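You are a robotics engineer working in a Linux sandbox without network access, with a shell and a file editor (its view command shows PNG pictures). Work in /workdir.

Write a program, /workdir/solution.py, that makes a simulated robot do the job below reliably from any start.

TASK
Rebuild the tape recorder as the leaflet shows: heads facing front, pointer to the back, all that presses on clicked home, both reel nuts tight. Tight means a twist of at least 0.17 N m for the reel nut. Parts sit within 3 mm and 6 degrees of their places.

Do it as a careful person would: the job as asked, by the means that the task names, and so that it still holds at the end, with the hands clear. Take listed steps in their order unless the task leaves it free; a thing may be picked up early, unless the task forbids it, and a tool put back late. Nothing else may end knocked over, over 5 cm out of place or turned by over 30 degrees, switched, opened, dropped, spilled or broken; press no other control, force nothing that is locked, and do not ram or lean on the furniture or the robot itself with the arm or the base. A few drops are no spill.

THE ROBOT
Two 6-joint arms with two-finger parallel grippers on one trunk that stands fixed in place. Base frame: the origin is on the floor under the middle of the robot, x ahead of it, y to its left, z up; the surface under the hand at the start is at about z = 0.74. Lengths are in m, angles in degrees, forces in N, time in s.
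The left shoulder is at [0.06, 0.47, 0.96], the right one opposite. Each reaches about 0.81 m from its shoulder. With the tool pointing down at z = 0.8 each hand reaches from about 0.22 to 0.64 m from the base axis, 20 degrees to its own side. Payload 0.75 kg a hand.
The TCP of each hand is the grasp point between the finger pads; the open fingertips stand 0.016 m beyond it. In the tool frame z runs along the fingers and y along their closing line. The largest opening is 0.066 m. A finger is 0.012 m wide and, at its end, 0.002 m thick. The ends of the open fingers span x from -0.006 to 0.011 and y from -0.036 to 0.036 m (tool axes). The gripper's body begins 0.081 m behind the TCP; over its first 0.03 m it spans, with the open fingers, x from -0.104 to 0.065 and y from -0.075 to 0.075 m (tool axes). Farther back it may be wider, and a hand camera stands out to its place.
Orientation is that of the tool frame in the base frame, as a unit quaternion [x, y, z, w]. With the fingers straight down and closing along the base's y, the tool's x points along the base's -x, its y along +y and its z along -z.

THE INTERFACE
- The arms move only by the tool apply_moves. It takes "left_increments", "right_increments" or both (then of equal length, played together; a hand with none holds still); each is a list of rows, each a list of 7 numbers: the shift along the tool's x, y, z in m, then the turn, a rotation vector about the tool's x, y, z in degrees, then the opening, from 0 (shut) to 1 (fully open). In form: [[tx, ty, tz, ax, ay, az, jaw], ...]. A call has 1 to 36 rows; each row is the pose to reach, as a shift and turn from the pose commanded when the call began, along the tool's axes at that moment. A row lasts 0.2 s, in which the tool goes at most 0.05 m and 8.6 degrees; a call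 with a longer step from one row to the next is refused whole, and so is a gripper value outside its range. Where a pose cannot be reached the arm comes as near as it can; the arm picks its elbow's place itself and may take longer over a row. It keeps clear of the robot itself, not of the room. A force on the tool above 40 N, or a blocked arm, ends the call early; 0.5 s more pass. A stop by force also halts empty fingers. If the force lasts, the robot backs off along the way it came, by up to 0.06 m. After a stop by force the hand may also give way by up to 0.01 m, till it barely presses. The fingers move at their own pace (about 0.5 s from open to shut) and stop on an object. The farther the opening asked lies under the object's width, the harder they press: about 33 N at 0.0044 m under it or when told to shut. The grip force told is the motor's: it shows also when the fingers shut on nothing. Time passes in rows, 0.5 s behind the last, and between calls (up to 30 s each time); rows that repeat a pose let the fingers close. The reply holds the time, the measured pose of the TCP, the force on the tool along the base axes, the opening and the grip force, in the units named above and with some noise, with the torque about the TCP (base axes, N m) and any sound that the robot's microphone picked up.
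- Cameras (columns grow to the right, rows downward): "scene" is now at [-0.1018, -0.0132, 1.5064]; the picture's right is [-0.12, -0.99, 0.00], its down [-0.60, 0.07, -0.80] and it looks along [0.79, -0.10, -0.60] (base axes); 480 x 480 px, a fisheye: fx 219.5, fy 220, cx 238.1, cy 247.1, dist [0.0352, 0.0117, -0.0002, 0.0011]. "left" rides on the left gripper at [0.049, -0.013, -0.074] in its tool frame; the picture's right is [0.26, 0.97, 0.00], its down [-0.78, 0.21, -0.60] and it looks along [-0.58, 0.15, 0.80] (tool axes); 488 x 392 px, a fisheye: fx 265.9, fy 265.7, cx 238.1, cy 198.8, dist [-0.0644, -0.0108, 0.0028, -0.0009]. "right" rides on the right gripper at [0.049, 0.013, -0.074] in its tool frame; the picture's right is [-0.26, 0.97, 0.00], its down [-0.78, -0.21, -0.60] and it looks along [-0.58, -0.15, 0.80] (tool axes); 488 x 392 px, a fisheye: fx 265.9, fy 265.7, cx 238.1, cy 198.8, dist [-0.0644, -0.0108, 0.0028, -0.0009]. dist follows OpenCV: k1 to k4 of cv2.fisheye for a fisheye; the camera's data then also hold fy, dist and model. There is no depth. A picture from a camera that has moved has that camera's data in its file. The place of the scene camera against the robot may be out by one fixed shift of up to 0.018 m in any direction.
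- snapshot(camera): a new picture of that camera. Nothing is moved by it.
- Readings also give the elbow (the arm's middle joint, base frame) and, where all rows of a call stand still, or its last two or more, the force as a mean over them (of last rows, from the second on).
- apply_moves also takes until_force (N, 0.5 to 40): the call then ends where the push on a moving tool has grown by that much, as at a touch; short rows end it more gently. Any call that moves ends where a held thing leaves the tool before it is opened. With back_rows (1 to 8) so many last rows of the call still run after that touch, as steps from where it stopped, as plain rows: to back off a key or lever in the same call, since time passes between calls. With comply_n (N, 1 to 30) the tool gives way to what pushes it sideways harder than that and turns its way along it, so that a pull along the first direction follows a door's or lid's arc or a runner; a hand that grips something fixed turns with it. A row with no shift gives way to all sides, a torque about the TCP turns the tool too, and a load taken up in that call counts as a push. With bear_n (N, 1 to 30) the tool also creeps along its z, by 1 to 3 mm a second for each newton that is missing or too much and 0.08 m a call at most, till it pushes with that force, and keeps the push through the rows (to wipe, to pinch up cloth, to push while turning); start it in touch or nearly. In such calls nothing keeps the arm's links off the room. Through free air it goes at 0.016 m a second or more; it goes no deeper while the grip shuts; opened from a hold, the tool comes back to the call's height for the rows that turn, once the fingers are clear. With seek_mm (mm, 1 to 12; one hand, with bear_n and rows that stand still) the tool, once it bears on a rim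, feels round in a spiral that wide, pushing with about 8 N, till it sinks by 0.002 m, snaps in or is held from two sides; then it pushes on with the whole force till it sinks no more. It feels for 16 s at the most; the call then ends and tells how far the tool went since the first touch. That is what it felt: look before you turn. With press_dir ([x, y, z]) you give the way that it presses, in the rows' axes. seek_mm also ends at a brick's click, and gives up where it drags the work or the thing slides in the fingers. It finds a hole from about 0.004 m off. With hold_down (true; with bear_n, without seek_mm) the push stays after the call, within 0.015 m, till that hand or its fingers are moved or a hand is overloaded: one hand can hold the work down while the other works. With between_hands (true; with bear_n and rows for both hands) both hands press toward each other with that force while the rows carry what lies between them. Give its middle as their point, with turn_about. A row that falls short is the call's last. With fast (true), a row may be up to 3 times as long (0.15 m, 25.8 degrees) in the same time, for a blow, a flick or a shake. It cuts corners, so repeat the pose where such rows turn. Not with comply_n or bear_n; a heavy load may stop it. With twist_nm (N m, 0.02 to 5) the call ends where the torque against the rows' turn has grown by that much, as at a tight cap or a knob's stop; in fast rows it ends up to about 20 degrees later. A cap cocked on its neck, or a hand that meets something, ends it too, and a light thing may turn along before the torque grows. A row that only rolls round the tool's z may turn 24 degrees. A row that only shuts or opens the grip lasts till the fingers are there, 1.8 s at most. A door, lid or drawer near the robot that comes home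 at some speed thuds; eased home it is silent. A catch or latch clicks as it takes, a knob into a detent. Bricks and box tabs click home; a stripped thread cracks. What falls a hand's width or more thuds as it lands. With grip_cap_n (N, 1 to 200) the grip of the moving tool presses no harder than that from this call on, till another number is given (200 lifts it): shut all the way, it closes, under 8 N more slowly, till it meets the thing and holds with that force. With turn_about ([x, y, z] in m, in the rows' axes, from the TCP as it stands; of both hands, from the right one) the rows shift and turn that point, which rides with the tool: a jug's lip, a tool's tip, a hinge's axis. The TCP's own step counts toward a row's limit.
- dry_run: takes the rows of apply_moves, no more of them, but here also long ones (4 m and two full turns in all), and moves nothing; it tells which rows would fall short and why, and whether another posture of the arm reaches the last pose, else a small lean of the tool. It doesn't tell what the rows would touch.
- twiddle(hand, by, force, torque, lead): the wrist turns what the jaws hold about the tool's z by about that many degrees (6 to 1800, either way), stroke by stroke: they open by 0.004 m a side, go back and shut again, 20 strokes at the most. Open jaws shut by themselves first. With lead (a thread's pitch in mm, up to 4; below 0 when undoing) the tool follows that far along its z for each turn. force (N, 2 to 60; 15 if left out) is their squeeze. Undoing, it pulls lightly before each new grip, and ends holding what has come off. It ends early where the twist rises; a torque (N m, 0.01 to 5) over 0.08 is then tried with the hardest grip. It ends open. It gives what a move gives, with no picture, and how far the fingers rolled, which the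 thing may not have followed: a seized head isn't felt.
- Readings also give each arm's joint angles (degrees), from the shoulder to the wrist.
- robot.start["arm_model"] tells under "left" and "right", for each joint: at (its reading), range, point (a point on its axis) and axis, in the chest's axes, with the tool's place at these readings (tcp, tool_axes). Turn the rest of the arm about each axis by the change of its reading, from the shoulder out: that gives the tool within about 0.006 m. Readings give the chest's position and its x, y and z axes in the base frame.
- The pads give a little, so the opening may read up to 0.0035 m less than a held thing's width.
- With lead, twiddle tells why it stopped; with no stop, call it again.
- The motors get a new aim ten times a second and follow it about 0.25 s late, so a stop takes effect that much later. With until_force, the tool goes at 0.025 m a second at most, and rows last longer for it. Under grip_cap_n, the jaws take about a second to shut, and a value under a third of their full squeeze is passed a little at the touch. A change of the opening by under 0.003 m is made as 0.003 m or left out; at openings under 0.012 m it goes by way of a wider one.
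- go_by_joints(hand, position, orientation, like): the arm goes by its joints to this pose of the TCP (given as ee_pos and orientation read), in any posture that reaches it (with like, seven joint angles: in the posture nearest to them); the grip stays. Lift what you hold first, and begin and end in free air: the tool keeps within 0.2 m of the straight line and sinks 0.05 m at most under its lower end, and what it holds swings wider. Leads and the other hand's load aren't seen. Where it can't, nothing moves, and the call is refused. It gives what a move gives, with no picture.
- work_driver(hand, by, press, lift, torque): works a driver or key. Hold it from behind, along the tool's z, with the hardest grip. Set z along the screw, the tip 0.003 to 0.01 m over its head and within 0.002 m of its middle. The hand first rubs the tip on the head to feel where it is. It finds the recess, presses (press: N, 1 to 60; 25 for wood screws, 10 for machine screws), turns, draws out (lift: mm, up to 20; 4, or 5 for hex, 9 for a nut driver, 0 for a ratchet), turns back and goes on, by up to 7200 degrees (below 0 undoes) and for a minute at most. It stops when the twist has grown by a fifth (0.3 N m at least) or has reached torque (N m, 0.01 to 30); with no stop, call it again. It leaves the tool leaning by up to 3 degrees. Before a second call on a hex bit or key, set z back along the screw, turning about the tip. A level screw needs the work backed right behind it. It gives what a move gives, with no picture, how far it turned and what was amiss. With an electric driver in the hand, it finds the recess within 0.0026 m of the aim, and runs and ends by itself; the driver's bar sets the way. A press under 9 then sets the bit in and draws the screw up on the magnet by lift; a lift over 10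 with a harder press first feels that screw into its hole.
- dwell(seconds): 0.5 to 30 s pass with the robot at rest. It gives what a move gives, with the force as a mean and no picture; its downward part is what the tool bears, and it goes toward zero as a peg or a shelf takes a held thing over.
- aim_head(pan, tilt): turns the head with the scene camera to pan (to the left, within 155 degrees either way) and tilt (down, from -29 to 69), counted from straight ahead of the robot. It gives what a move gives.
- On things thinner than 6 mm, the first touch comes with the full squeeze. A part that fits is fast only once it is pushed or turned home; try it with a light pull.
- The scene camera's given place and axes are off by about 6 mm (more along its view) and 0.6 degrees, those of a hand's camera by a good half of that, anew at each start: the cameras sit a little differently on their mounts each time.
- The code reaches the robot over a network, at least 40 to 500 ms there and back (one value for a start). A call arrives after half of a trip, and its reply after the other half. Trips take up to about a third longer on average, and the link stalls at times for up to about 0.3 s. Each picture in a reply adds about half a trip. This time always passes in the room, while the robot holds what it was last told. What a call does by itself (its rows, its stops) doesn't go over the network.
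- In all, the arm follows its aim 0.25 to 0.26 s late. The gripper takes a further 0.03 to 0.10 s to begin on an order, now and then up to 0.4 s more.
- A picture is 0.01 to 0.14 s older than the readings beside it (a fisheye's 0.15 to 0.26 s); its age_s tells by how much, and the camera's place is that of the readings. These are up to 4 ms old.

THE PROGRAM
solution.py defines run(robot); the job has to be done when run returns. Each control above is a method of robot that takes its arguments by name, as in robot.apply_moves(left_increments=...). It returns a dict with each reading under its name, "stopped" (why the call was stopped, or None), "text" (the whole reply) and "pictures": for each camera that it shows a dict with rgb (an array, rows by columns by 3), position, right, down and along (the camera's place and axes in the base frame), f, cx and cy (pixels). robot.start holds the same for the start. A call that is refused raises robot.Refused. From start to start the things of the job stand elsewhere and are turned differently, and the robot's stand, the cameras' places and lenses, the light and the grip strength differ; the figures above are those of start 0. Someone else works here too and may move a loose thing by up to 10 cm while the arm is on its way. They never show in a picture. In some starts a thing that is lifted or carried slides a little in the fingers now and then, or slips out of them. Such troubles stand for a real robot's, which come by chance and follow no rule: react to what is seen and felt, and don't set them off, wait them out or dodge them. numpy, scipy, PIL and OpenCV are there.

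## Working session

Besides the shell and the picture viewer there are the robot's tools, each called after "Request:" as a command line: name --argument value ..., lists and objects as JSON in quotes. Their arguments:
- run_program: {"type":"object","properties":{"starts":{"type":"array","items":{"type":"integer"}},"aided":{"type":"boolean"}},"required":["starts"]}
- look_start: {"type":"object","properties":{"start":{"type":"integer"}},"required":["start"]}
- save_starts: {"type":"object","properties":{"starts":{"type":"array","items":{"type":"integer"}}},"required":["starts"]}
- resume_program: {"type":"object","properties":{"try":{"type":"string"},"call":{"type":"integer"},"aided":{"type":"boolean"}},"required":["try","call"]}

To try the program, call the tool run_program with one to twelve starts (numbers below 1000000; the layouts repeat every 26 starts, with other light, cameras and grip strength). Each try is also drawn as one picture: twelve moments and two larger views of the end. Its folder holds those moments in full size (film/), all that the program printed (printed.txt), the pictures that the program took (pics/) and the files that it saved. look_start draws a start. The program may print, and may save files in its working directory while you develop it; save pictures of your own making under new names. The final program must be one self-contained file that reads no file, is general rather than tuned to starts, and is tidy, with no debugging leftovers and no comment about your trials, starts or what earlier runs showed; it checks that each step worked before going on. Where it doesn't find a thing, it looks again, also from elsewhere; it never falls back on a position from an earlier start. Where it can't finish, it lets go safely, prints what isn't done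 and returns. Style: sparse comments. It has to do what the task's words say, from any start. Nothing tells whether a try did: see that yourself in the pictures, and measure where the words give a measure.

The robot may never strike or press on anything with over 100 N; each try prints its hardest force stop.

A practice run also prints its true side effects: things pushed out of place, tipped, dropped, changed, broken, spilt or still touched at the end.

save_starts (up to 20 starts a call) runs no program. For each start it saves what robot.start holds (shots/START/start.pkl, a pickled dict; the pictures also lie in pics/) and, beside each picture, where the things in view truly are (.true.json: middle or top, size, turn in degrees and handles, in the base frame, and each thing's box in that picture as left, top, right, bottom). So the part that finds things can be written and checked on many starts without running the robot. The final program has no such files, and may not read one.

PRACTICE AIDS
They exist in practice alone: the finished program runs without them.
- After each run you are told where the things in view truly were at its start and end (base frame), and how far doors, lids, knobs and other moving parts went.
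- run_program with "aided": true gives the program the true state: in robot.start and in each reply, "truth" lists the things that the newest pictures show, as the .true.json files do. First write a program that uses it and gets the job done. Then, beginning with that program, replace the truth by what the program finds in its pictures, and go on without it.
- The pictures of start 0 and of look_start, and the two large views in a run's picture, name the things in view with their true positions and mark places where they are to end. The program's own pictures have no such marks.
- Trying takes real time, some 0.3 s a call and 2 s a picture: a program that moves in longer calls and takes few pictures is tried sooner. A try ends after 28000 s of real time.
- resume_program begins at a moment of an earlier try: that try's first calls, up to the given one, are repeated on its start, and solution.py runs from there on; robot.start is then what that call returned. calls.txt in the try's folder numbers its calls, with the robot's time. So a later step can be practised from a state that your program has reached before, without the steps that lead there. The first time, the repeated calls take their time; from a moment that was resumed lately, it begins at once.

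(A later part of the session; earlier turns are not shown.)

```bash
cd /workdir && sed -n 420,430p src/work.py; cat src/geom.py src/models.py src/arm.py
```

```text
        if self.hold:
            self.recover()
        for arm in 2 * self.arms:
            with suppress(Trouble):
                self.park(arm)
from collections import Counter
from contextlib import suppress

import cv2
import numpy as np
from scipy import ndimage, optimize
from scipy.spatial.transform import Rotation

MM = 1e-3
DEG = np.pi / 180
X, Y, Z = np.eye(3)


# ---------------------------------------------------------------- poses

def unit(v):
    return v / np.maximum(np.linalg.norm(v, axis=-1, keepdims=True), 1e-12)


def wrap(a):
    return (a + np.pi) % (2 * np.pi) - np.pi


def turn(v):
    return cv2.Rodrigues(np.asarray(v, float))[0]


def turn_vector(R):
    return Rotation.from_matrix(R).as_rotvec()


def pose(p=(0, 0, 0), R=None):
    T = np.eye(4)
    T[:3, 3] = p
    if R is not None:
        T[:3, :3] = R
    return T


def inv(T):
    return pose(-T[:3, :3].T @ T[:3, 3], T[:3, :3].T)


def apply(T, p):
    return np.asarray(p) @ T[:3, :3].T + T[:3, 3]


def shifted(T, d):
    return pose(T[:3, 3] + d, T[:3, :3])


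def nudged(T, d):
    """T shifted by d[:3] and turned about its own origin by d[3:], both in the outer axes."""
    return pose(T[:3, 3] + d[:3], turn(d[3:]) @ T[:3, :3])


def gap(A, B):
    """The nudge that takes A to B."""
    return np.r_[B[:3, 3] - A[:3, 3], turn_vector(B[:3, :3] @ A[:3, :3].T)]


def angle(a, b):
    return np.arccos(np.clip(unit(a) @ unit(b), -1, 1))


# ---------------------------------------------------------------- the bench, in mm

# The bench frame has its origin on the mat under the middle of the deck, x away from the robot.
DECK = 68.0
TABLE = -11.6
MAT = (-197.7, 138.0, -388.5, 388.5)
BLOCK, RACK = 9.7, 9.6
HEAD_X, HEAD_Y = -49.0, (38.0, 8.0, -22.0)
COVER_AT = (-52.0, 8.0)
POSTS = ((-30.0, 116.0), (-30.0, -116.0), (-68.0, -80.0))
SHAFT = (-86.1, 112.0)
STANDS = ((65.5, 318.0), (65.5, -318.0))
SLOTS = ((-53.0, 252.5), (-53.0, 290.5), (-53.0, 328.5))
SPINDLES = ((52.2, 68.0), (52.2, -68.0))


def recorder():
    d = DECK
    s = [box(-110, 110, -140, 140, d - 1, d, CREAM), box(-115, 115, -145, 145, 3, d - 1, DARK, trust=0),
         box(-63.9, -39.5, -35.2, 51.1, d, d + BLOCK, GREY),
         box(-106, -80.3, -16.5, 32.5, d, d + 4.5, DARK), box(-103.3, -83, -14.1, 30.1, d + 4.5, d + 4.8, WHITE),
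         round_bar(-49.4, -80, 5.8, d, d + 5.8, DARK), round_bar(-49.4, -80, 2.6, d, d + 27.7, STEEL),
         Solid(ring(*SHAFT, 7.1, d, 6), ring(*SHAFT, 7.1, d + 2.9, 6), BRASS), round_bar(*SHAFT, 2.9, d, d + 12.6, BRASS)]
    for y, paint in zip(HEAD_Y, (DARK, RED, BLUE)):
        s += [round_bar(HEAD_X, y + k, 1.6, d + BLOCK, d + BLOCK + 0.03, BLACK) for k in (-4.5, 4.5)]
        s.append(box(-69.9, -66.1, y - 8, y + 8, d, d + 0.03, paint))
    steps = [(p, 3.8, 23, 2.9, 35.2) for p in SPINDLES] + [(p, 5.8, 12.2, 2.9, 33.9) for p in POSTS]
    steps += [((COVER_AT[0], COVER_AT[1] + k), 4.7, 18.7, 2.4, 26.9) for k in (-52.1, 52.1)]
    for p, r0, z0, r1, z1 in steps:
        s += [round_bar(*p, r0, d, d + z0, STEEL), round_bar(*p, r1, d + z0, d + z1, STEEL)]
    return s + [round_bar(*p, 9.9, d, d + 0.8, DARK) for p in SPINDLES]


BENCH = recorder() + [
    box(*MAT, TABLE, 0, WOOD, top=TEAL), box(-233, 460, -598, 598, -40, TABLE, WOOD, top=STONE, trust=0),
    box(-195.2, -178.9, -42.3, 42.3, 0, 0.05, WHITE), box(-66.3, -42.1, 238.5, 343, 0, RACK, WHITE, trust=0.3)]
BENCH += [round_bar(*p, 15, 0, 9, WHITE, trust=0) for p in STANDS]

SHEET = np.array([(0, -208, 0), (0, 208, 0), (140, 208, 272), (140, -208, 272)]) * MM
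LEAFLET = [box(14 * i - 3, 150, -213, 213, 0, 27.6 * i + 22, WHITE) for i in range(11)]


def finger(s):
    """The finger on the tool's side s, with the gripper shut."""
    def section(z, x0, x1, y0, y1):
        return [(x0, s * y0, z), (x1, s * y0, z), (x1, s * y1, z), (x0, s * y1, z)]
    tip, waist = section(16, -0.65, 9.24, -0.11, 1.67), section(-37.9, -20.31, 19.7, 5.4, 25.72)
    lobe = [ring(17.96, -49.5, 9.88, s * y, 20)[:, [0, 2, 1]] for y in (7.3, 26.58)]
    return [Solid(tip, waist, BLACK), Solid(waist, section(-55.9, -26.88, 21, 7.24, 27.7), BLACK),
            Solid(*lobe, BLACK, trust=0.5),
            Solid(section(-55.9, -26, 25, 8, 27), section(-85, -26, 25, 9, 27), BLACK, trust=0)]


FINGERS = (finger(1), finger(-1))
JAW = 0.066


def fingers(opening):
    return [(FINGERS[0], pose([0, opening / 2, 0])), (FINGERS[1], pose([0, -opening / 2, 0]))]


# ---------------------------------------------------------------- the parts, in mm, standing as they do when fitted

def spot(r, z, paint):
    return round_bar(0, 0, r, z - 0.03, z + 0.03, paint)


def head(paint):
    bulge = prism([(-8.6 - 3.5 * (1 - t * t), 7.5 * t) for t in np.linspace(-1, 1, 7)], 0.7, 16.5, STEEL)
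    pins = [round_bar(0, y, 1.2, -9, 0, BRASS, n=8, trust=0.5) for y in (-4.5, 4.5)]
    return [box(-8.6, 6.1, -7.7, 7.7, 0, 17.6, paint), bulge] + pins


def reel(paint):
    def sector(r0, r1, a0, a1, z):
        return prism([(r * np.cos(a), r * np.sin(a)) for r, a in ((r0, a0), (r1, a0), (r1, a1), (r0, a1))], z, z + 0.6, paint)
    s = [round_bar(0, 0, 21.9, 0, 10.5, paint, n=32), spot(5.3, 10.5, BLACK)]
    for z in (0, 9.9):
        s += [sector(44.3, 51.1, a * DEG, (a + 12) * DEG, z) for a in range(0, 360, 12)]
        s += [sector(20, 47, (a - 17.6) * DEG, (a + 17.6) * DEG, z) for a in (0, 120, 240)]
    return s


SHAPES = {
    'black head': head(DARK), 'red head': head(RED), 'blue head': head(BLUE),
    'cover': [box(-18.7, 18.7, -62, 62, 13, 15, DARK), box(-18.7, -16.7, -62, 62, 0, 13, DARK),
              box(16.7, 18.7, -62, 62, 0, 13, DARK), box(-3.1, 3.1, -56, 56, 15, 15.3, WHITE)],
    'pinch roller': [round_bar(0, 0, 13, 0, 13.7, DARK), round_bar(0, 0, 6.5, -0.03, 13.73, BRASS),
                     round_bar(0, 0, 3.7, -0.06, 13.76, BLACK)],
    'guide roller': [round_bar(0, 0, 9.75, z, z + 1.6, STEEL) for z in (0, 12.2)]
    + [round_bar(0, 0, 7.8, 1.6, 12.2, STEEL), round_bar(0, 0, 3.6, -0.03, 13.83, BLACK)],
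    'cap': [round_bar(0, 0, 7.35, 0, 9.9, CREAM), spot(3.2, 0, GREY)],
    'knob': [round_bar(0, 0, 13.4, 0, 1.8, DARK), round_bar(0, 0, 11, 1.8, 17.1, DARK),
             spot(3.3, 0, BLACK), box(0.5, 11.3, -0.9, 0.9, 2.5, 17.4, WHITE)],
    'platform': [round_bar(0, 0, 26.1, 0, 10, STEEL), round_bar(0, 0, 25.7, 10, 12.3, DARK),
                 spot(4.25, 12.3, BLACK)],
    'red reel': reel(RED) + [round_bar(0, 0, 28, 0.6, 9.9, TAPE, n=32)], 'silver reel': reel(STEEL),
    'nut': [round_bar(0, 0, 12.2, 4.2, 13.9, DARK), round_bar(0, 0, 7.5, 0, 4.2, DARK, trust=0.3),
            spot(3.25, 13.9, BLACK)]}
HEADS, REELS = ('black head', 'red head', 'blue head'), ('red reel', 'silver reel')
BULKS = {**SHAPES, **dict.fromkeys(REELS, [round_bar(0, 0, 51.1, 0, 10.5, STEEL)])}
POINTS = {kind: np.vstack([s.points for s in solids]) for kind, solids in SHAPES.items()}
MIDDLES = {kind: solids[0].middle * [1, 1, 0] + Z * POINTS[kind][:, 2].max() / 2 for kind, solids in SHAPES.items()}
MIDDLES['red reel'] = MIDDLES['silver reel']
RADII = {kind: np.linalg.norm(POINTS[kind] - MIDDLES[kind], axis=1).max() for kind in SHAPES}


def seat(p, z):
    return pose(np.array([*p, DECK + z]) * MM)


# The leaflet's order: the kind, its seats, how far above its seat it meets its post (mm), and whether it clicks home.
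STEPS = [(kind, [seat((HEAD_X, y), BLOCK)], 9.0, True) for kind, y in zip(HEADS, HEAD_Y)] + [
    ('cover', [seat(COVER_AT, 17.7)], 9.2, True),
    ('pinch roller', [seat(POSTS[2], 12.2)], 21.7, False),
    ('guide roller', [seat(p, 12.2) for p in POSTS[:2]], 21.7, False),
    ('cap', [seat(p, 26.4) for p in POSTS], 7.5, True),
    ('knob', [seat(SHAFT, 3.2)], 9.4, True),
    ('platform', [seat(p, 1.3) for p in SPINDLES], 33.9, False),
    ('red reel', [seat(SPINDLES[0], 13.4)], 21.8, False),
    ('silver reel', [seat(SPINDLES[1], 13.4)], 21.8, False),
    ('nut', [seat(p, 30.7) for p in SPINDLES], 4.5, False)]
# A nut's seat is the start of its thread.
THREAD, PITCH = 6 * MM, 1 * MM


# ---------------------------------------------------------------- arms

UPPER_ARM, ELBOW_KINK, FOREARM, HAND = np.hypot(0.3, 0.06), np.arctan2(0.06, 0.3), 0.3, 0.1997
STIFFNESS = np.array([60, 170, 230, 25, 50, 20.0])
JOINT_LOW = np.array([-170, -95, 23, -168, 14, -170]) * DEG
JOINT_HIGH = np.array([170, 68.5, 160, 168, 120, 170]) * DEG


def about_z(a):
    return np.array([[np.cos(a), -np.sin(a), 0], [np.sin(a), np.cos(a), 0], [0, 0, 1]])


def about_y(a):
    return np.array([[np.cos(a), 0, np.sin(a)], [0, 1, 0], [-np.sin(a), 0, np.cos(a)]])


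def slopes_of(function, x):
    """How the pose function(x) is nudged by each entry of x."""
    T = function(x)
    return np.stack([gap(T, function(x + 1e-5 * e)) for e in np.eye(len(x))], 1) * 1e5


class Arm:
    """One arm: its readings, its calibration against the bench and the slack of its joints."""

    def __init__(self, robot, name, bench):
        self.robot, self.name, self.side = robot, name, 1 if name == 'left' else -1
        self.shoulder = np.array(robot.start['arm_model'][name]['point'][1]) + robot.start['chest position']
        self.base = inv(bench)
        # Six joint offsets, then a nudge of the whole arm about its shoulder.
        self.errors = np.zeros(12)
        self.doubt = np.diag(np.r_[np.array([1.5, 1.5, 1.5, 4, 4, 4]) * DEG, np.array([20, 20, 8]) * MM,
                                   np.array([0.3, 0.3, 1.5]) * DEG] ** 2)
        self.drift = np.zeros(6)
        self.jaw, self.width, self.clicked, self.parked = 1.0, 0.0, False, False
        self.read(robot.start)
        self.forget_aim(0.4)
        self.told_mount = inv(self.chain(self.q)) @ View(robot.start['pictures'][name]).T
        self.mount = self.told_mount.copy()

    def chain(self, q, links=False):
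        """The tool in the base frame, as the motors tell it."""
        swing = about_z(-self.side * q[0])
        elbow = self.shoulder + swing @ about_y(q[1] + ELBOW_KINK)[:, 2] * UPPER_ARM
        fore = swing @ about_y(q[1] + q[2])
        wrist = elbow + fore[:, 2] * FOREARM
        R = fore @ about_z(-self.side * q[3]) @ about_y(q[4]) @ about_z(-self.side * q[5])
        return (elbow, wrist) if links else pose(wrist + R[:, 2] * HAND, R)

    def stand(self, errors):
        return self.base @ nudged(pose(self.shoulder), errors[6:]) @ pose(-self.shoulder)

    def place(self, q, errors=None):
        """The tool on the bench at joint readings q."""
        errors = self.errors if errors is None else errors
        return self.stand(errors) @ self.chain(q + errors[:6])

    @property
    def tool(self):
        return nudged(self.place(self.q), self.drift)

    @property
    def gaze(self):
        """The way from the camera to the fingertips, in the tool's axes."""
        return unit(PAD - self.mount[:3, 3])

    def joints(self, tools):
        """Joint readings that put the tool at these poses; nan where they are out of reach."""
        return wrap(self.unchain(inv(self.stand(self.errors)) @ np.asarray(tools)) - self.errors[:6])

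    def unchain(self, T):
        R = T[..., :3, :3]
        d = T[..., :3, 3] - R[..., 2] * HAND - self.shoulder
        heading, flat = np.arctan2(d[..., 1], d[..., 0]), np.hypot(d[..., 0], d[..., 1])
        c = ((d * d).sum(-1) - UPPER_ARM ** 2 - FOREARM ** 2) / (2 * UPPER_ARM * FOREARM)
        bend = np.arccos(np.where(np.abs(c) < 1, c, np.nan))
        lift = np.arctan2(flat, d[..., 2]) - np.arctan2(FOREARM * np.sin(bend), UPPER_ARM + FOREARM * np.cos(bend))
        ch, sh, cp, sp = np.cos(heading), np.sin(heading), np.cos(lift + bend), np.sin(lift + bend)
        M = np.stack([np.stack([ch * cp, sh * cp, -sp], -1), np.stack([-sh, ch, 0 * ch], -1),
                      np.stack([ch * sp, sh * sp, cp], -1)], -2) @ R
        return np.stack([-self.side * heading, lift - ELBOW_KINK, bend + ELBOW_KINK,
                      -self.side * np.arctan2(M[..., 1, 2], M[..., 0, 2]), np.arccos(np.clip(M[..., 2, 2], -1, 1)),
                      -self.side * np.arctan2(M[..., 2, 1], -M[..., 2, 0])], -1)

    def reaches(self, tools, beyond=0.0):
        q = self.joints(tools)
        return ((q > JOINT_LOW - beyond * np.array([0.4, 1, 1, 0.6, 0.8, 0.4])) & (q < JOINT_HIGH + beyond * 0.15)).all(-1)

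    def match(self, q, T):
        """Sharpen the rounded joint readings q with the finer tool reading T."""
        J = slopes_of(self.chain, q) * np.repeat([1 / 0.05 / MM, 1 / 0.04 / DEG], 3)[:, None]
        miss = gap(self.chain(q), T) * np.repeat([1 / 0.05 / MM, 1 / 0.04 / DEG], 3)
        return q + np.linalg.solve(J.T @ J + np.eye(6) / (0.3 * DEG) ** 2, J.T @ miss)

    def read(self, reply):
        n = self.name
        T = pose(reply[n + '_ee_pos'], Rotation.from_quat(reply[n + '_orientation']).as_matrix())
        self.q = self.match(np.array(reply[n + '_joint angles'])[[0, 1, 3, 4, 5, 6]] * DEG, T)
        self.opening, self.squeeze = reply[n + '_opening'], reply[n + '_gripper_force']
        self.force = self.base[:3, :3] @ reply.get(n + '_mean force', reply[n + '_wrist_force'])
        self.torque = self.base[:3, :3] @ reply[n + '_torque']
        self.reply = reply
        self.listen(reply)

    def listen(self, reply):
        self.clicked |= 'snap' in str(reply.get('heard'))

    def sag(self, q):
        """What the command must add to joint angles q to hold the arm's weight."""
        out = about_z(-self.side * q[0])[:, 0]
        upper, fore, hand = np.diff([self.shoulder, *self.chain(q, True), self.chain(q)[:3, 3]], axis=0) @ out
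        return np.array([0, -3.1 * (upper + fore + 0.45 * hand), -1.75 * (fore + 0.45 * hand), 0, -0.8 * hand, 0]) * DEG

    def command(self, q, lead=0, push=np.zeros(3)):
        """The pose to command so that the joints slide to q the way of `lead` and the tool pushes with a force."""
        sag = self.sag(q)
        slack = np.array([0.25, 0.2 - 0.35 * sag[1] / DEG, 0.4, 0.12, 0.08, 0.28]) * DEG
        give = slopes_of(self.chain, q)[:3].T @ (push @ self.base[:3, :3]) / STIFFNESS if push.any() else 0
        return self.chain(q + sag + lead * slack + give)

    def forget_aim(self, doubt=0.5):
        """The commanded pose isn't told: guess it from the pose."""
        self.aim, self.aim_doubt = self.command(self.q), np.full(6, (doubt * DEG) ** 2)

    def send(self, aims, jaws, **options):
        """Command these tool poses (base frame); steps that are too long are divided."""
        path, last = [], self.aim
        for T, jaw in zip(aims, jaws):
            d = gap(last, T)
            n = int(max(np.linalg.norm(d[:3]) / 0.047, np.linalg.norm(d[3:]) / (8.2 * DEG))) + 1
            path += [(nudged(last, d * (i + 1) / n), jaw) for i in range(n)]
            last = T
        for i in range(0, len(path), 36):
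            steps = [(inv(self.aim) @ T, jaw) for T, jaw in path[i:i + 36]]
            rows = [[*S[:3, 3], *(turn_vector(S[:3, :3]) / DEG), jaw] for S, jaw in steps]
            try:
                self.read(self.robot.apply_moves(**{self.name + '_increments': np.round(rows, 6).tolist()}, **options))
            except self.robot.Refused as refusal:
                raise Trouble('a move was refused (%s)' % refusal)
            self.aim, self.jaw = path[i:i + 36][-1]
            cut = self.reply['stopped'] or 'out of reach' in self.reply['text']
            if cut:
                self.forget_aim()
            if self.opening < 0.7 * self.width:
                self.width = 0.0
                raise Slip('the part slipped out of the fingers')
            if cut:
                return False
        return True

    def grip(self, opening, **options):
        if opening:
            self.width = 0.0
        self.send([self.aim], [min(opening / JAW, 1.0)], **options)

    def follow(self, path, jaw=None, rest=1, free=True, push=np.zeros(3), **options):
        """Go through these joint readings, leading each joint by its slack."""
        if np.isnan(path).any():
            raise Trouble('the %s hand cannot reach its goal' % self.name)
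        aims, mark, lead = [], self.q.copy(), np.zeros(6)
        for q in path:
            moves = np.abs(q - mark) > 0.08 * DEG
            lead, mark = np.where(moves, np.sign(q - mark), lead), np.where(moves, q, mark)
            aims.append(self.command(q, lead, push))
        aims += aims[-1:] * rest
        before = self.q
        done = self.send(aims, [self.jaw if jaw is None else jaw] * len(aims), **options)
        if done and free:
            miss = path[-1] - self.q
            self.aim_doubt += (0.03 * DEG + 0.004 * np.abs(self.q - before).max()) ** 2
            gain = np.where((lead != 0) | (np.abs(miss) > 0.3 * DEG), self.aim_doubt / (self.aim_doubt + (0.18 * DEG) ** 2), 0)
            self.aim_doubt = self.aim_doubt * (1 - gain) + (gain * np.maximum(np.abs(miss) - 0.35 * DEG, 0) / 2) ** 2
            self.aim = nudged(self.aim, -slopes_of(self.chain, self.q) @ (gain * miss))
        return done

    def line(self, T, step=0.025):
        """Joint readings along the straight way to T, slowing down toward its end."""
        start = self.tool
        d = gap(start, T)
        n = int(max(np.linalg.norm(d[:3]) / step, np.linalg.norm(d[3:]) / (7 * DEG))) + 1
        parts = np.arange(1, n + 1) / n
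        if np.linalg.norm(d[:3]) / n > 0.008:
            parts = np.r_[parts[:-1], 1 - 0.3 / n, 1]
        return self.through([nudged(start, d * p) for p in parts])

    def through(self, tools):
        """Joint readings for tool poses near the place of the last picture."""
        return self.joints([nudged(T, -self.drift) for T in tools])

    def go(self, T, step=0.025, **options):
        return self.follow(self.line(T, step), **options)

    def miss(self, T):
        return np.linalg.norm(T[:3, 3] - self.tool[:3, 3])

    def settle(self, T, tolerance, tries=4, **options):
        for _ in range(tries):
            if self.miss(T) < tolerance:
                break
            self.go(T, **options)

    def picture(self):
        reply = self.robot.snapshot(camera=self.name)
        self.listen(reply)
        view = View(reply['pictures'][self.name])
        self.q = self.match(self.q, view.T @ inv(self.told_mount))
        return self.placed(view)

    def placed(self, view):
        view.T = self.tool @ self.mount
        view.riders = [(solids, inv(self.mount) @ T) for solids, T in fingers(self.opening)]
        return view

    def find_mount(self, view):
        """The camera sits a little differently each time: find its place from the fingers' outline."""
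        view.T = self.mount
        for reach, widths in ((30, (18, 12)), (20, (10, 7)), (12, (6, 4)), (6, (3, 2)), (4, (1.5, 1))):
            edges = Edges(view, fingers(self.opening), [], reach)
            d, _ = best_nudge([edges], view.T[:3, 3], spring(3, 0.25), -gap(view.T, self.told_mount), widths)
            view.T = nudged(view.T, -d)
        self.mount = view.T

    def expected(self):
        """The camera's pose by the joints, its slopes by the calibration and how sure it is."""
        def camera(errors):
            return self.place(self.q, errors) @ self.mount
        J = slopes_of(camera, self.errors)
        return camera(self.errors), J, J @ self.doubt @ J.T + np.linalg.inv(spring(0.9, 0.22))

    def learn(self, camera, gained):
        """Take in a camera pose fitted under the expected one; `gained` is the picture's share of the stiffness."""
        guess, J, spread = self.expected()
        gain = self.doubt @ J.T @ np.linalg.inv(spread)
        self.errors = self.errors + gain @ gap(guess, camera)
        self.doubt = self.doubt - gain @ (spread - np.linalg.inv(np.linalg.inv(spread) + gained)) @ gain.T
        self.doubt += np.diag(np.r_[np.full(6, 0.01 * DEG), np.full(3, 0.05 * MM), np.zeros(3)] ** 2)
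        self.drift = gap(self.place(self.q), camera @ inv(self.mount))


class Trouble(Exception):
    """A step did not work as planned."""


class Slip(Trouble):
    """The fingers have lost their part."""
```

```bash
cd /workdir && cat src/plan.py src/grips.py src/devtools.py src/devwork.py exp/full.py src/dev.py
```

```text
# ---------------------------------------------------------------- room for the hand

PAD = np.array([4.3, 0, 13.5]) * MM
DOWN = np.diag([-1.0, 1, -1])


def facing(heading, lean=0.0):
    """Tool axes: fingers down, leaning forward along the heading, the camera behind them."""
    return about_z(heading) @ about_y(-lean) @ DOWN


def hull_points(a, b, step):
    """Points on the skin between two rectangles (z, x0, x1, y0, y1), in mm."""
    points = []
    for t in np.linspace(0, 1, int(abs(a[0] - b[0]) / step) + 2):
        z, x0, x1, y0, y1 = np.array(a) + (np.array(b) - a) * t
        x, y = np.meshgrid(np.linspace(x0, x1, int((x1 - x0) / step) + 2), np.linspace(y0, y1, int((y1 - y0) / step) + 2))
        skin = np.ones(x.shape, bool)
        skin[1:-1, 1:-1] = t == 0
        points.append(np.c_[x[skin], y[skin], np.full(skin.sum(), z)])
    return np.vstack(points) * MM


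TIP_POINTS = hull_points((16, -0.6, 9.2, 0, 1.7), (0, -6.5, 12.3, 1.6, 8.8), 3.5)
SHANK_POINTS = np.vstack([hull_points((-4, -8, 13, 2, 10.6), (-38, -20.3, 19.7, 5.4, 25.7), 6),
                          hull_points((-40, -21, 28, 6, 27), (-70, -28, 28, 7, 28), 9)])
BODY_POINTS = np.vstack([hull_points((-70, 43, 65, -26, 26), (-92, 43, 65, -26, 26), 9),
                         hull_points((-75, -26, 20, -75, 75), (-102, -26, 20, -75, 75), 12),
                         hull_points((-97, -105, -30, -23, 23), (-135, -105, -30, -23, 23), 12),
                         hull_points((-135, -40, 40, -35, 35), (-230, -40, 40, -35, 35), 24)])


def both_sides(points, opening):
    points = points + [0, opening / 2, 0]
    return np.vstack([points, points * [1, -1, 1]])


class Relief:
    """The height of all that stands on the table, per millimetre, widened by three margins."""

    corner, size = np.array([-0.42, -0.64]), (800, 1280)

    def __init__(self, placed):
        z = np.full(self.size, TABLE * MM, np.float32)
        for p in sorted((apply(T, s.points) for solids, T in placed for s in solids), key=lambda p: p[:, 2].max()):
            cells = ((p[:, :2] - self.corner) / MM).round().astype(np.int32)[:, ::-1]
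            cv2.fillConvexPoly(z, cv2.convexHull(np.ascontiguousarray(cells)), float(p[:, 2].max()))
        self.maps = [cv2.dilate(z, cv2.getStructuringElement(cv2.MORPH_ELLIPSE, (k, k))) for k in (3, 9)]
        self.maps.append(cv2.dilate(z, np.ones((25, 25), np.uint8)))

    def height(self, points, margin):
        i = np.clip(((points[..., :2] - self.corner) / MM + 0.5).astype(int), 0, np.array(self.size) - 1)
        return self.maps[margin][i[..., 0], i[..., 1]]

    def room(self, tools, points, margin):
        """For each tool pose, the least height of these tool points over the relief."""
        if tools.ndim == 3 and len(tools) > 200:
            return np.concatenate([self.room(half, points, margin) for half in np.array_split(tools, 2)])
        p = points @ np.swapaxes(tools[..., :3, :3], -1, -2) + tools[..., None, :3, 3]
        return (p[..., 2] - self.height(p, margin)).min(-1)


def posture_cost(arm, tools):
    """What it costs the arm to stand at these poses; infinite where it can't, or can't rise from them."""
    q = arm.joints(tools)
    above = tools.copy()
    above[..., 2, 3] += 0.04
    free = np.minimum(q - JOINT_LOW, JOINT_HIGH - q) / DEG
    cost = np.clip(1 - free / [15, 16, 24, 15, 17, 12], 0, 1) ** 2 @ [1, 1.5, 2.2, 1, 1.3, 0.8] + 0.1 * q[..., 3] ** 2 + 0.03 * q[..., 5] ** 2
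    return np.where((free > 0).all(-1) & arm.reaches(above, 3 * DEG), cost, np.inf)


def room_cost(relief, tools, opening):
    """What it costs to have the hand at these poses for lack of room; infinite where it would hit something."""
    tips, shanks = both_sides(TIP_POINTS, opening), both_sides(SHANK_POINTS, opening)
    cost = np.where(relief.room(tools, tips, 0) > -0.0003, 0.0, np.inf)
    for points, margin, least, ample, price in (
            (shanks, 0, 0.001, 0.001, 0), (BODY_POINTS, 0, 0.003, 0.016, 0.6), (BODY_POINTS, 1, -1, 0.008, 2.5),
            (np.vstack([tips, shanks]), 1, -1, 0, 0.6), (BODY_POINTS, 2, -1, 0.008, 0.6)):
        live = np.isfinite(cost)
        room = relief.room(tools[live], points, margin)
        cost[live] += np.where(room < least, np.inf, price * np.clip((ample - room) / 0.008, 0, 1))
    return cost


def paced(path, tools, step):
    """Joint readings at even steps along a path, easing in and out."""
    length = np.maximum(np.linalg.norm(np.diff(tools[:, :3, 3], axis=0), axis=1) / step,
                        np.abs(np.diff(path, axis=0)).max(1) / (6.5 * DEG))
    s = np.r_[0, np.cumsum(length + 1e-6)]
    speed = np.minimum(1, 0.35 * np.minimum(np.arange(1, int(s[-1]) + 5), np.arange(int(s[-1]) + 4, 0, -1)))
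    at = np.cumsum(speed) * s[-1] / speed.sum()
    return np.stack([np.interp(at, s, path[:, j]) for j in range(6)], 1)


def route(arm, goal, relief, outline, step, margin=0.014):
    """Joint readings to the goal: straight up, over all that is in the way, and straight down."""
    def rise(T):
        lift = np.clip(margin - relief.room(T, outline, 2), 0, 0.12)
        tools = np.array([shifted(T, Z * h) for h in np.linspace(0, lift, int(lift / 0.005) + 1)])
        return arm.joints(tools[:max(1, np.cumprod(arm.reaches(tools, 8 * DEG)).sum())])
    up, down = rise(arm.place(arm.q)), rise(nudged(goal, -arm.drift))
    if np.isnan(down).any():
        raise Trouble('the %s hand cannot reach its goal' % arm.name)
    up[0] = arm.q
    n = int(np.abs(down[-1] - up[-1]).max() / DEG) + 2
    cruise = np.linspace(up[-1], down[-1], n)
    way = np.cumsum(np.linalg.norm(np.diff([arm.place(q)[:3, 3] for q in [cruise[0], *cruise]], axis=0), axis=1))
    ramp, lift = 2 * np.maximum(np.abs(way - way[:, None]) - 0.02, 0), np.zeros(n)
    for _ in range(25):
        raised = cruise - np.outer(lift, np.eye(6)[1])
        short = margin - 0.004 - relief.room(np.array([arm.place(q) for q in raised]), outline, 2)
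        if short.max() < 0:
            break
        lift = (lift + np.where(short > 0, np.clip(short, 0.008, 0.03), 0) - ramp).max(1)
    path = np.vstack([up, raised, down[::-1]])
    return paced(path, np.array([arm.place(q) for q in path]), step)


# ---------------------------------------------------------------- choosing grips

# Where the fingers can take each kind: heading (degrees), middle and width (mm).
HOLDS = {
    **dict.fromkeys(HEADS, [(a, (-1.2, 0, 10.5), 15.4) for a in (0, 180)] + [(a, (-3, 0, 10.5), 18.2) for a in (90, 270)]),
    'cover': [(a, (0, 0, 7.5), 37.4) for a in (90, 270)], 'pinch roller': [(0, (0, 0, 7), 26)],
    'guide roller': [(0, (0, 0, 7), 19.5)], 'cap': [(0, (0, 0, 6), 14.7)], 'knob': [(0, (0, 0, 9.5), 22)],
    'platform': [(0, (0, 0, 6.5), 52.2)], 'nut': [(0, (0, 0, 9), 24.4)],
    **{kind: [(a + b, (*ring(0, 0, 2.5, 0, 1, a * DEG)[0, :2], 6), width) for a in (0, 120, 240) for b in (0, 180)]
       for kind, width in zip(REELS, (56, 43.8))}}
ROUND = [kind for kind in HOLDS if len(HOLDS[kind]) == 1]
PICK_GAP, DROP_GAP = 0.011, 0.007
REGRIP_COST = 2.0


def spins(n, first=0.0):
    return np.array([pose(R=about_z(first + 2 * np.pi * i / n)) for i in range(n)])


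def grips_of(kind, cramped):
    """Tool poses in the part's frame, the widths that they hold and their cost; off-centre ones too if cramped."""
    holds = [(about_z(a * DEG), middle, width, 0) for a, middle, width in HOLDS[kind]]
    if RADII[kind] < 0.025:
        low, high = POINTS[kind][:, 2].min() / MM, POINTS[kind][:, 2].max() / MM
        holds.append((turn(X * np.pi / 2), (0, 0, (low + high) / 2), high - low, 1.0))
    elif kind == 'cover' and cramped:
        holds += [(R @ turn(X * a * DEG), (0, 0, 9), width, 2.0) for R, _, width, _ in holds for a in (14, -14)]
    offsets = [(0, 0, 0)] + cramped * [(x, 0, z) for x, z in ((0, 3), (3.5, 0), (-3.5, 0), (3.5, 3), (-3.5, 3))]
    leans = [facing(0, a * DEG) for a in range(-180, 180, 5)]
    table = [(pose(np.array(middle) * MM - R @ L @ (PAD + np.array(d) * MM), R @ L), width * MM, cost + 0.25 * np.linalg.norm(d))
             for R, middle, width, cost in holds for d in offsets for L in leans]
    return [np.array(column) for column in zip(*table)]


def handling(arm, frames, grips, widths, relief, slack):
    """The cost of holding a part at each of these poses by each grip."""
    upward = frames[:, None, 2:3, :3] @ grips[:, :3, :3]
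    i, j = np.nonzero((upward[..., 0, 2] < -0.15) & (np.abs(upward[..., 0, 1]) < 0.65))
    tools = frames[i] @ grips[j]
    cost = posture_cost(arm, tools) + (np.arccos(-tools[:, 2, 2].clip(-1, 1)) / (45 * DEG)) ** 2 + 8 * tools[:, 2, 1] ** 2
    cost += 1.5 * (1 + tools[:, 2, :3] @ arm.gaze) ** 2
    for width in np.unique(widths):
        live = np.isfinite(cost) & (widths[j] == width)
        cost[live] += room_cost(relief, tools[live], min(width + slack, JAW))
    table = np.full(upward.shape[:2], np.inf)
    table[i, j] = cost
    return table


def free_spots(kind, relief, between):
    """Level places where a part can be put down; `between` is the y that both arms reach equally."""
    grid = np.stack(np.meshgrid(np.arange(-0.17, 0.125, 0.01), np.arange(-0.36, 0.365, 0.01), [0]), -1).reshape(-1, 3)
    around = grid[:, None] + np.vstack([ring(0, 0, r, 0, 24) for r in np.linspace(0, min(RADII[kind], 0.027) + 0.012, 8)])
    heights = relief.height(around, 1)
    grid[:, 2] = heights.max(1)
    grid = grid[np.ptp(heights, axis=1) < 0.0002]
    wishes = [(-0.155, between + d, 0) for d in (0, 0.07, -0.07)]
    wishes += [(x, s * y, 0) for x, y in ((-0.13, 0.22), (-0.02, 0.21), (-0.12, 0.32)) for s in (1, -1)]
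    if kind in HEADS:
        wishes += [(x, y, DECK * MM) for x, y in ((-0.09, 0.06), (-0.09, -0.045), (0.005, 0.118), (0.005, -0.118))]
    spots = []
    for wish in wishes:
        level = grid[np.abs(grid[:, 2] - wish[2]) < 0.0002]
        if len(level):
            spots.append(level[np.linalg.norm(level - wish, axis=1).argmin()])
    return np.unique(spots, axis=0)


def layovers(kind, spots, relief):
    """Poses in which a part can be left, as groups of equivalent frames."""
    if kind in HEADS:
        ways = [[S[:3, :3] @ turn(X * a * DEG)] for a in (90, -90, 180) for S in spins(24)]
    elif kind not in ROUND:
        ways = [[S[:3, :3]] for S in spins(24)]
    else:
        ways = [spins(24)[:, :3, :3]]
        if RADII[kind] < 0.02:
            ways += [S[:3, :3] @ about_y(np.pi / 2) @ spins(4)[:, :3, :3] for S in spins(12)]
    groups = [[resting(kind, R, p[2] / MM, p, Z) for R in way] for p in spots for way in ways]
    if RADII[kind] > 0.03:
        sole = POINTS[kind] * [1.08, 1.08, 0]
        sole = (sole[::3, None] + (sole[None, ::5] - sole[::3, None]) * np.linspace(0, 1, 9)[:, None, None, None]).reshape(-1, 3)
        groups = [g for g in groups if np.ptp(relief.height(apply(g[0], sole), 1)) < 0.0002]
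    return np.array([T for g in groups for T in g]).reshape(-1, 4, 4), np.cumsum([0] + [len(g) for g in groups])[:-1]


def unoriented(kind, frames):
    """The knob has to stand before its pointer can be read."""
    return (kind == 'knob') & (frames[..., 2, 2] < 0.65)


def best_stroke(arms, frame, relief, whim):
    """The arm, the first grip and the angle of a long and easy clockwise turn of the nut at this frame."""
    grips, widths, extra = grips_of('nut', False)
    steep = (extra == 0) & (grips[:, 2, 2] < -0.5)
    grips, turns, strokes = grips[steep], spins(36)[::-1], []
    for arm in arms:
        cost = handling(arm, frame @ turns, grips, widths[steep], relief, 0.008) + whim((1, len(grips)))
        worst = cost
        for n in range(1, 13):
            worst = np.maximum(worst, np.roll(cost, -n, 0))
            i, g = np.unravel_index(worst.argmin(), worst.shape)
            strokes.append((np.log(n) - 0.35 * worst[i, g], arm, turns[i] @ grips[g], n * 10 * DEG))
    merit, *stroke = max(strokes, key=lambda s: s[0])
    if not np.isfinite(merit):
        raise Trouble('no hand can turn the nut')
    print('   stroke', stroke[0].name, describe(frame @ stroke[1]), 'span', stroke[2] / DEG, 'merit %.2f' % merit)  #D
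    return stroke


def plan_move(arms, part, seats, relief, between, whim, cramped=False):
    """The next pick and place toward one of the seats: arm, grasp, release, width, and whether it ends seated."""
    kind, T = part.kind, part.T
    grips, widths, extra = grips_of(kind, cramped)
    turns = spins(24, np.arctan2(T[2, 1], T[2, 0])) if kind in ROUND else spins(1)
    here = T @ turns
    ends = turns if kind == 'knob' else spins(1 if kind in HEADS else 2 if kind == 'cover' else 24)
    there = np.concatenate([seat @ ends for seat in seats])
    start = np.array([handling(arm, here, grips, widths, relief, DROP_GAP if cramped else PICK_GAP) for arm in arms]) + extra
    start += whim((2, 1, len(grips)))
    used = (extra < 0.1) | np.isfinite(start).any((0, 1))
    grips, widths, extra, start = grips[used], widths[used], extra[used], start[..., used]
    goal = np.array([handling(arm, there, grips, widths, relief, DROP_GAP) for arm in arms]) + 2 * extra
    goal += whim((2, 1, len(grips))) + 1.5 * (1 + grips[:, 2, 2])
    direct = start + (goal if kind == 'knob' else goal.min(1, keepdims=True))
    a, k, g = np.unravel_index(direct.argmin(), direct.shape)
    cost = np.inf if unoriented(kind, T) else direct.min()
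    move = arms[a], here[k] @ grips[g], there[k if kind == 'knob' else goal[a, :, g].argmin()] @ grips[g], widths[g], True
    if cost > REGRIP_COST + goal.min() + start.min():
        frames, first = layovers(kind, free_spots(kind, relief, between), relief)
        if len(first):
            each = np.array([handling(arm, frames, grips, widths, relief, PICK_GAP) for arm in arms])
            rest = np.minimum.reduceat(each, first, axis=1) + whim((1, len(first), 1))
            onward = goal.min(1, keepdims=True) + np.where(unoriented(kind, frames[first]), np.inf, 0)[:, None]
            for _ in range(3):
                value = REGRIP_COST + (rest + onward + extra).min((0, 2))
                onward = np.minimum(onward, (rest + value[:, None]).min(1, keepdims=True))
            total = start.min(1)[:, None] + rest + value[:, None]
            if total.min() < cost:
                cost = total.min()
                a, n, g = np.unravel_index(total.argmin(), total.shape)
                frame = frames[first[n] + each[a, first[n]:np.r_[first, len(frames)][n + 1], g].argmin()]
                move = arms[a], here[start[a, :, g].argmin()] @ grips[g], frame @ grips[g], widths[g], False
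    if np.isfinite(cost):
        print('   plan %s cost %.1f %s %s w %.0f' % (kind, cost, move[0].name, 'SEAT' if move[4] else 'rest', move[3] / MM), describe(move[1]), '->', describe(move[2]), 'cramped' * cramped)  #D
        return (*move, DROP_GAP if cramped else PICK_GAP)
    if cramped:
        raise Trouble('no hand can take the %s to its place' % kind)
    return plan_move(arms, part, seats, relief, between, whim, True)

np.set_printoptions(precision=1, suppress=True, linewidth=220)
U6 = np.repeat([MM, DEG], 3)

def describe(T):
    z = T[:3, 2]
    return '%s hd %d lean %+d' % ((apply(T, PAD) / MM).round().astype(int), np.arctan2(-T[0, 1], T[1, 1]) / DEG, np.arccos(np.clip(-z[2], -1, 1)) / DEG * (1 if T[2, 0] < 0 else -1))

NAMES = {'black head': 'erase', 'red head': 'record', 'blue head': 'play', 'cover': 'cover', 'pinch roller': 'pinch', 'guide roller': 'guide',
         'cap': 'cap', 'knob': 'knob', 'platform': 'platform', 'red reel': 'red tape', 'silver reel': 'silver', 'nut': 'nut'}

def start_number():
    import os
    return int(os.getcwd().split('start')[-1])

def mode():
    return start_number() // 26

def true_origin():
    import os, pickle
    if not hasattr(true_origin, 'O'):
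        b = -CELL.arms[0].base[:3, :3].T @ CELL.arms[0].base[:3, 3]
        b = inv(CELL.arms[0].stand(CELL.arms[0].errors))[:3, 3] / 2 + inv(CELL.arms[1].stand(CELL.arms[1].errors))[:3, 3] / 2
        return np.array([0.4765 if b[0] < .5 else 0.5265, round(b[1] / .025) * .025, 0.7513])

def tell(arm, label=''):
    r = arm.reply
    tail = r['text'].split('head pan, tilt')[1].split('\n', 1)[1:]
    tail = ' '.join(tail).replace('\n', ' / ')
    print(DEV.n, 't%.0f' % r['t'], arm.name[0], label, 'F', arm.force.round(), 'open %.1f' % (arm.opening / MM), tail and '| ' + tail)

def tell_part(label, kind, T):
    P = POINTS[kind]
    c = apply(T, (P.min(0) + P.max(0)) / 2)
    line = '      %s %s at %s yaw %.0f tilt %.0f' % (label, kind, c / MM, np.arctan2(T[1, 0], T[0, 0]) / DEG, angle(T[:3, 2], Z) / DEG)
    things = [t for t in DEV.truth or [] if NAMES[kind] in t['name']]
    if things:
        t = min(things, key=lambda t: np.linalg.norm(np.array(t['centre']) - true_origin() - c))
        line += ' TRUE off %s yaw %.0f tilt %.0f' % ((np.array(t['centre']) - true_origin() - c) / MM, wrap((t['yaw'] + 90) * DEG) / DEG, t['tilt'])
    print(line)

def tell_refit(hold, fits):
    R = hold.arm.tool[:3, :3]
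    def local(T):
        M = pose(MIDDLES[hold.part.kind]); d = gap(hold.T @ M, T @ M); return np.r_[d[:3] @ R, d[3:] @ R] / U6
    print('      refit', ' / '.join('%.2f %s' % (s, local(T)) for s, T in fits))

def tell_stock(cell, kept, found):
    for p in cell.loose:
        if p not in kept: print('      gone', p.kind, p.middle / MM)
    for p in found: tell_part('found %.0f lead %.0f' % (p.evidence, p.lead), p.kind, p.T)

def noted_view(cell, arm, view, before, hold):
    print(DEV.n, 'look', arm.name[0], 'sup %.2f' % view.support, 'corr', gap(before, view.T) / U6)
    DEV.note('view', {'label': hold.part.kind if hold else ''}, dict(T=view.T, tool=arm.tool, mount=arm.mount, q=arm.q, opening=arm.opening, support=view.support,
             held=hold and (hold.part.kind, hold.T), parts=[(p.kind, p.T) for p in cell.loose + cell.fitted], leaflet=cell.backdrop[0][1]))


def after_mount(cell, arm, part):
    if DEV.truth and part.kind in HEADS + ('knob', 'cover', 'cap'):
        cell.look(arm); tell_part('after', part.kind, part.T)
        if part.kind in HEADS and mode() % 2:
            arm = cell.thumb(part, True)
            cell.look(arm); tell_part('thumbed', part.kind, part.T)
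    tell(arm, 'MOUNTED %s clicked %s' % (part.kind, arm.clicked))


def run(robot):
    global CELL
    CELL = cell = Fitter(robot)
    cell.survey()
    print('loose', len(cell.loose))
    for step in STEPS:
        try:
            cell.do_step(*step)
        except Lost as e:
            print('LOST', e); print('LOST', e, file=_sys.__stdout__)
            cell.recover()
    cell.clear_off()
    DEV.keep(cell)
    print('END', cell.wanted, 't', cell.arms[0].reply['t'])


# ---- development logging wrapper ----
import pickle as _pickle, time as _time, traceback as _tb, sys as _sys


class _TimeUp(Exception): pass


class _Logged:
    def __init__(self, robot):
        self._r = robot
        self.start = robot.start
        self.Refused = robot.Refused
        self._f = open('log.pkl', 'wb')
        self.n = 0
        self.truth = robot.start.get('truth')
        self.note('start', {}, robot.start)

    def note(self, name, kw, res):
        _pickle.dump((self.n, name, kw, res), self._f)
        self._f.flush()

    def keep(self, cell):
        st = {k: v for k, v in vars(cell).items() if k not in ('arms', 'loose', 'fitted', 'backdrop', 'hold')}
        st['arms'] = [{k: v for k, v in vars(a).items() if k != 'robot'} for a in cell.arms]
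        st['parts'] = [[vars(p) for p in l] for l in (cell.loose, cell.fitted)]
        st['leaflet'] = cell.backdrop[0][1]
        _pickle.dump(st, open('keep_%d.pkl' % self.n, 'wb'))

    def back(self, path):
        st = _pickle.load(open(path, 'rb'))
        def make(cls, d):
            o = cls.__new__(cls); vars(o).update(d); return o
        arms = [make(Arm, dict(d, robot=self)) for d in st.pop('arms')]
        loose, fitted = [[make(Part, d) for d in l] for l in st.pop('parts')]
        return make(Fitter, dict(st, arms=arms, loose=loose, fitted=fitted, hold=None, backdrop=[(LEAFLET, st['leaflet'])]))

    def __getattr__(self, name):
        def call(**kw):
            try:
                res = getattr(self._r, name)(**kw)
            except self.Refused as e:
                self.note('refused ' + name, kw, str(e))
                raise
            self.n += 1
            if isinstance(res, dict) and res.get('truth'): self.truth = res['truth']
            self.note(name, kw, res)
            if res.get('t', 0) > globals().get('T_LIMIT', 3000): raise _TimeUp()
            return res
        return call


_run = run


def run(robot):
    global DEV
    DEV = _Logged(robot)
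    out, _sys.stdout = _sys.stdout, open('out.txt', 'w', buffering=1)
    t0, c0 = _time.time(), _time.process_time()
    try:
        _run(DEV)
    except Exception:
        _tb.print_exc(file=_sys.stdout)
        print(_tb.format_exc()[-600:], file=out)
    _sys.stdout = out
    import resource
    print('real %.0f cpu %.0f calls %d rss %d' % (_time.time() - t0, _time.process_time() - c0, DEV.n, resource.getrusage(resource.RUSAGE_SELF).ru_maxrss / 1024))
```

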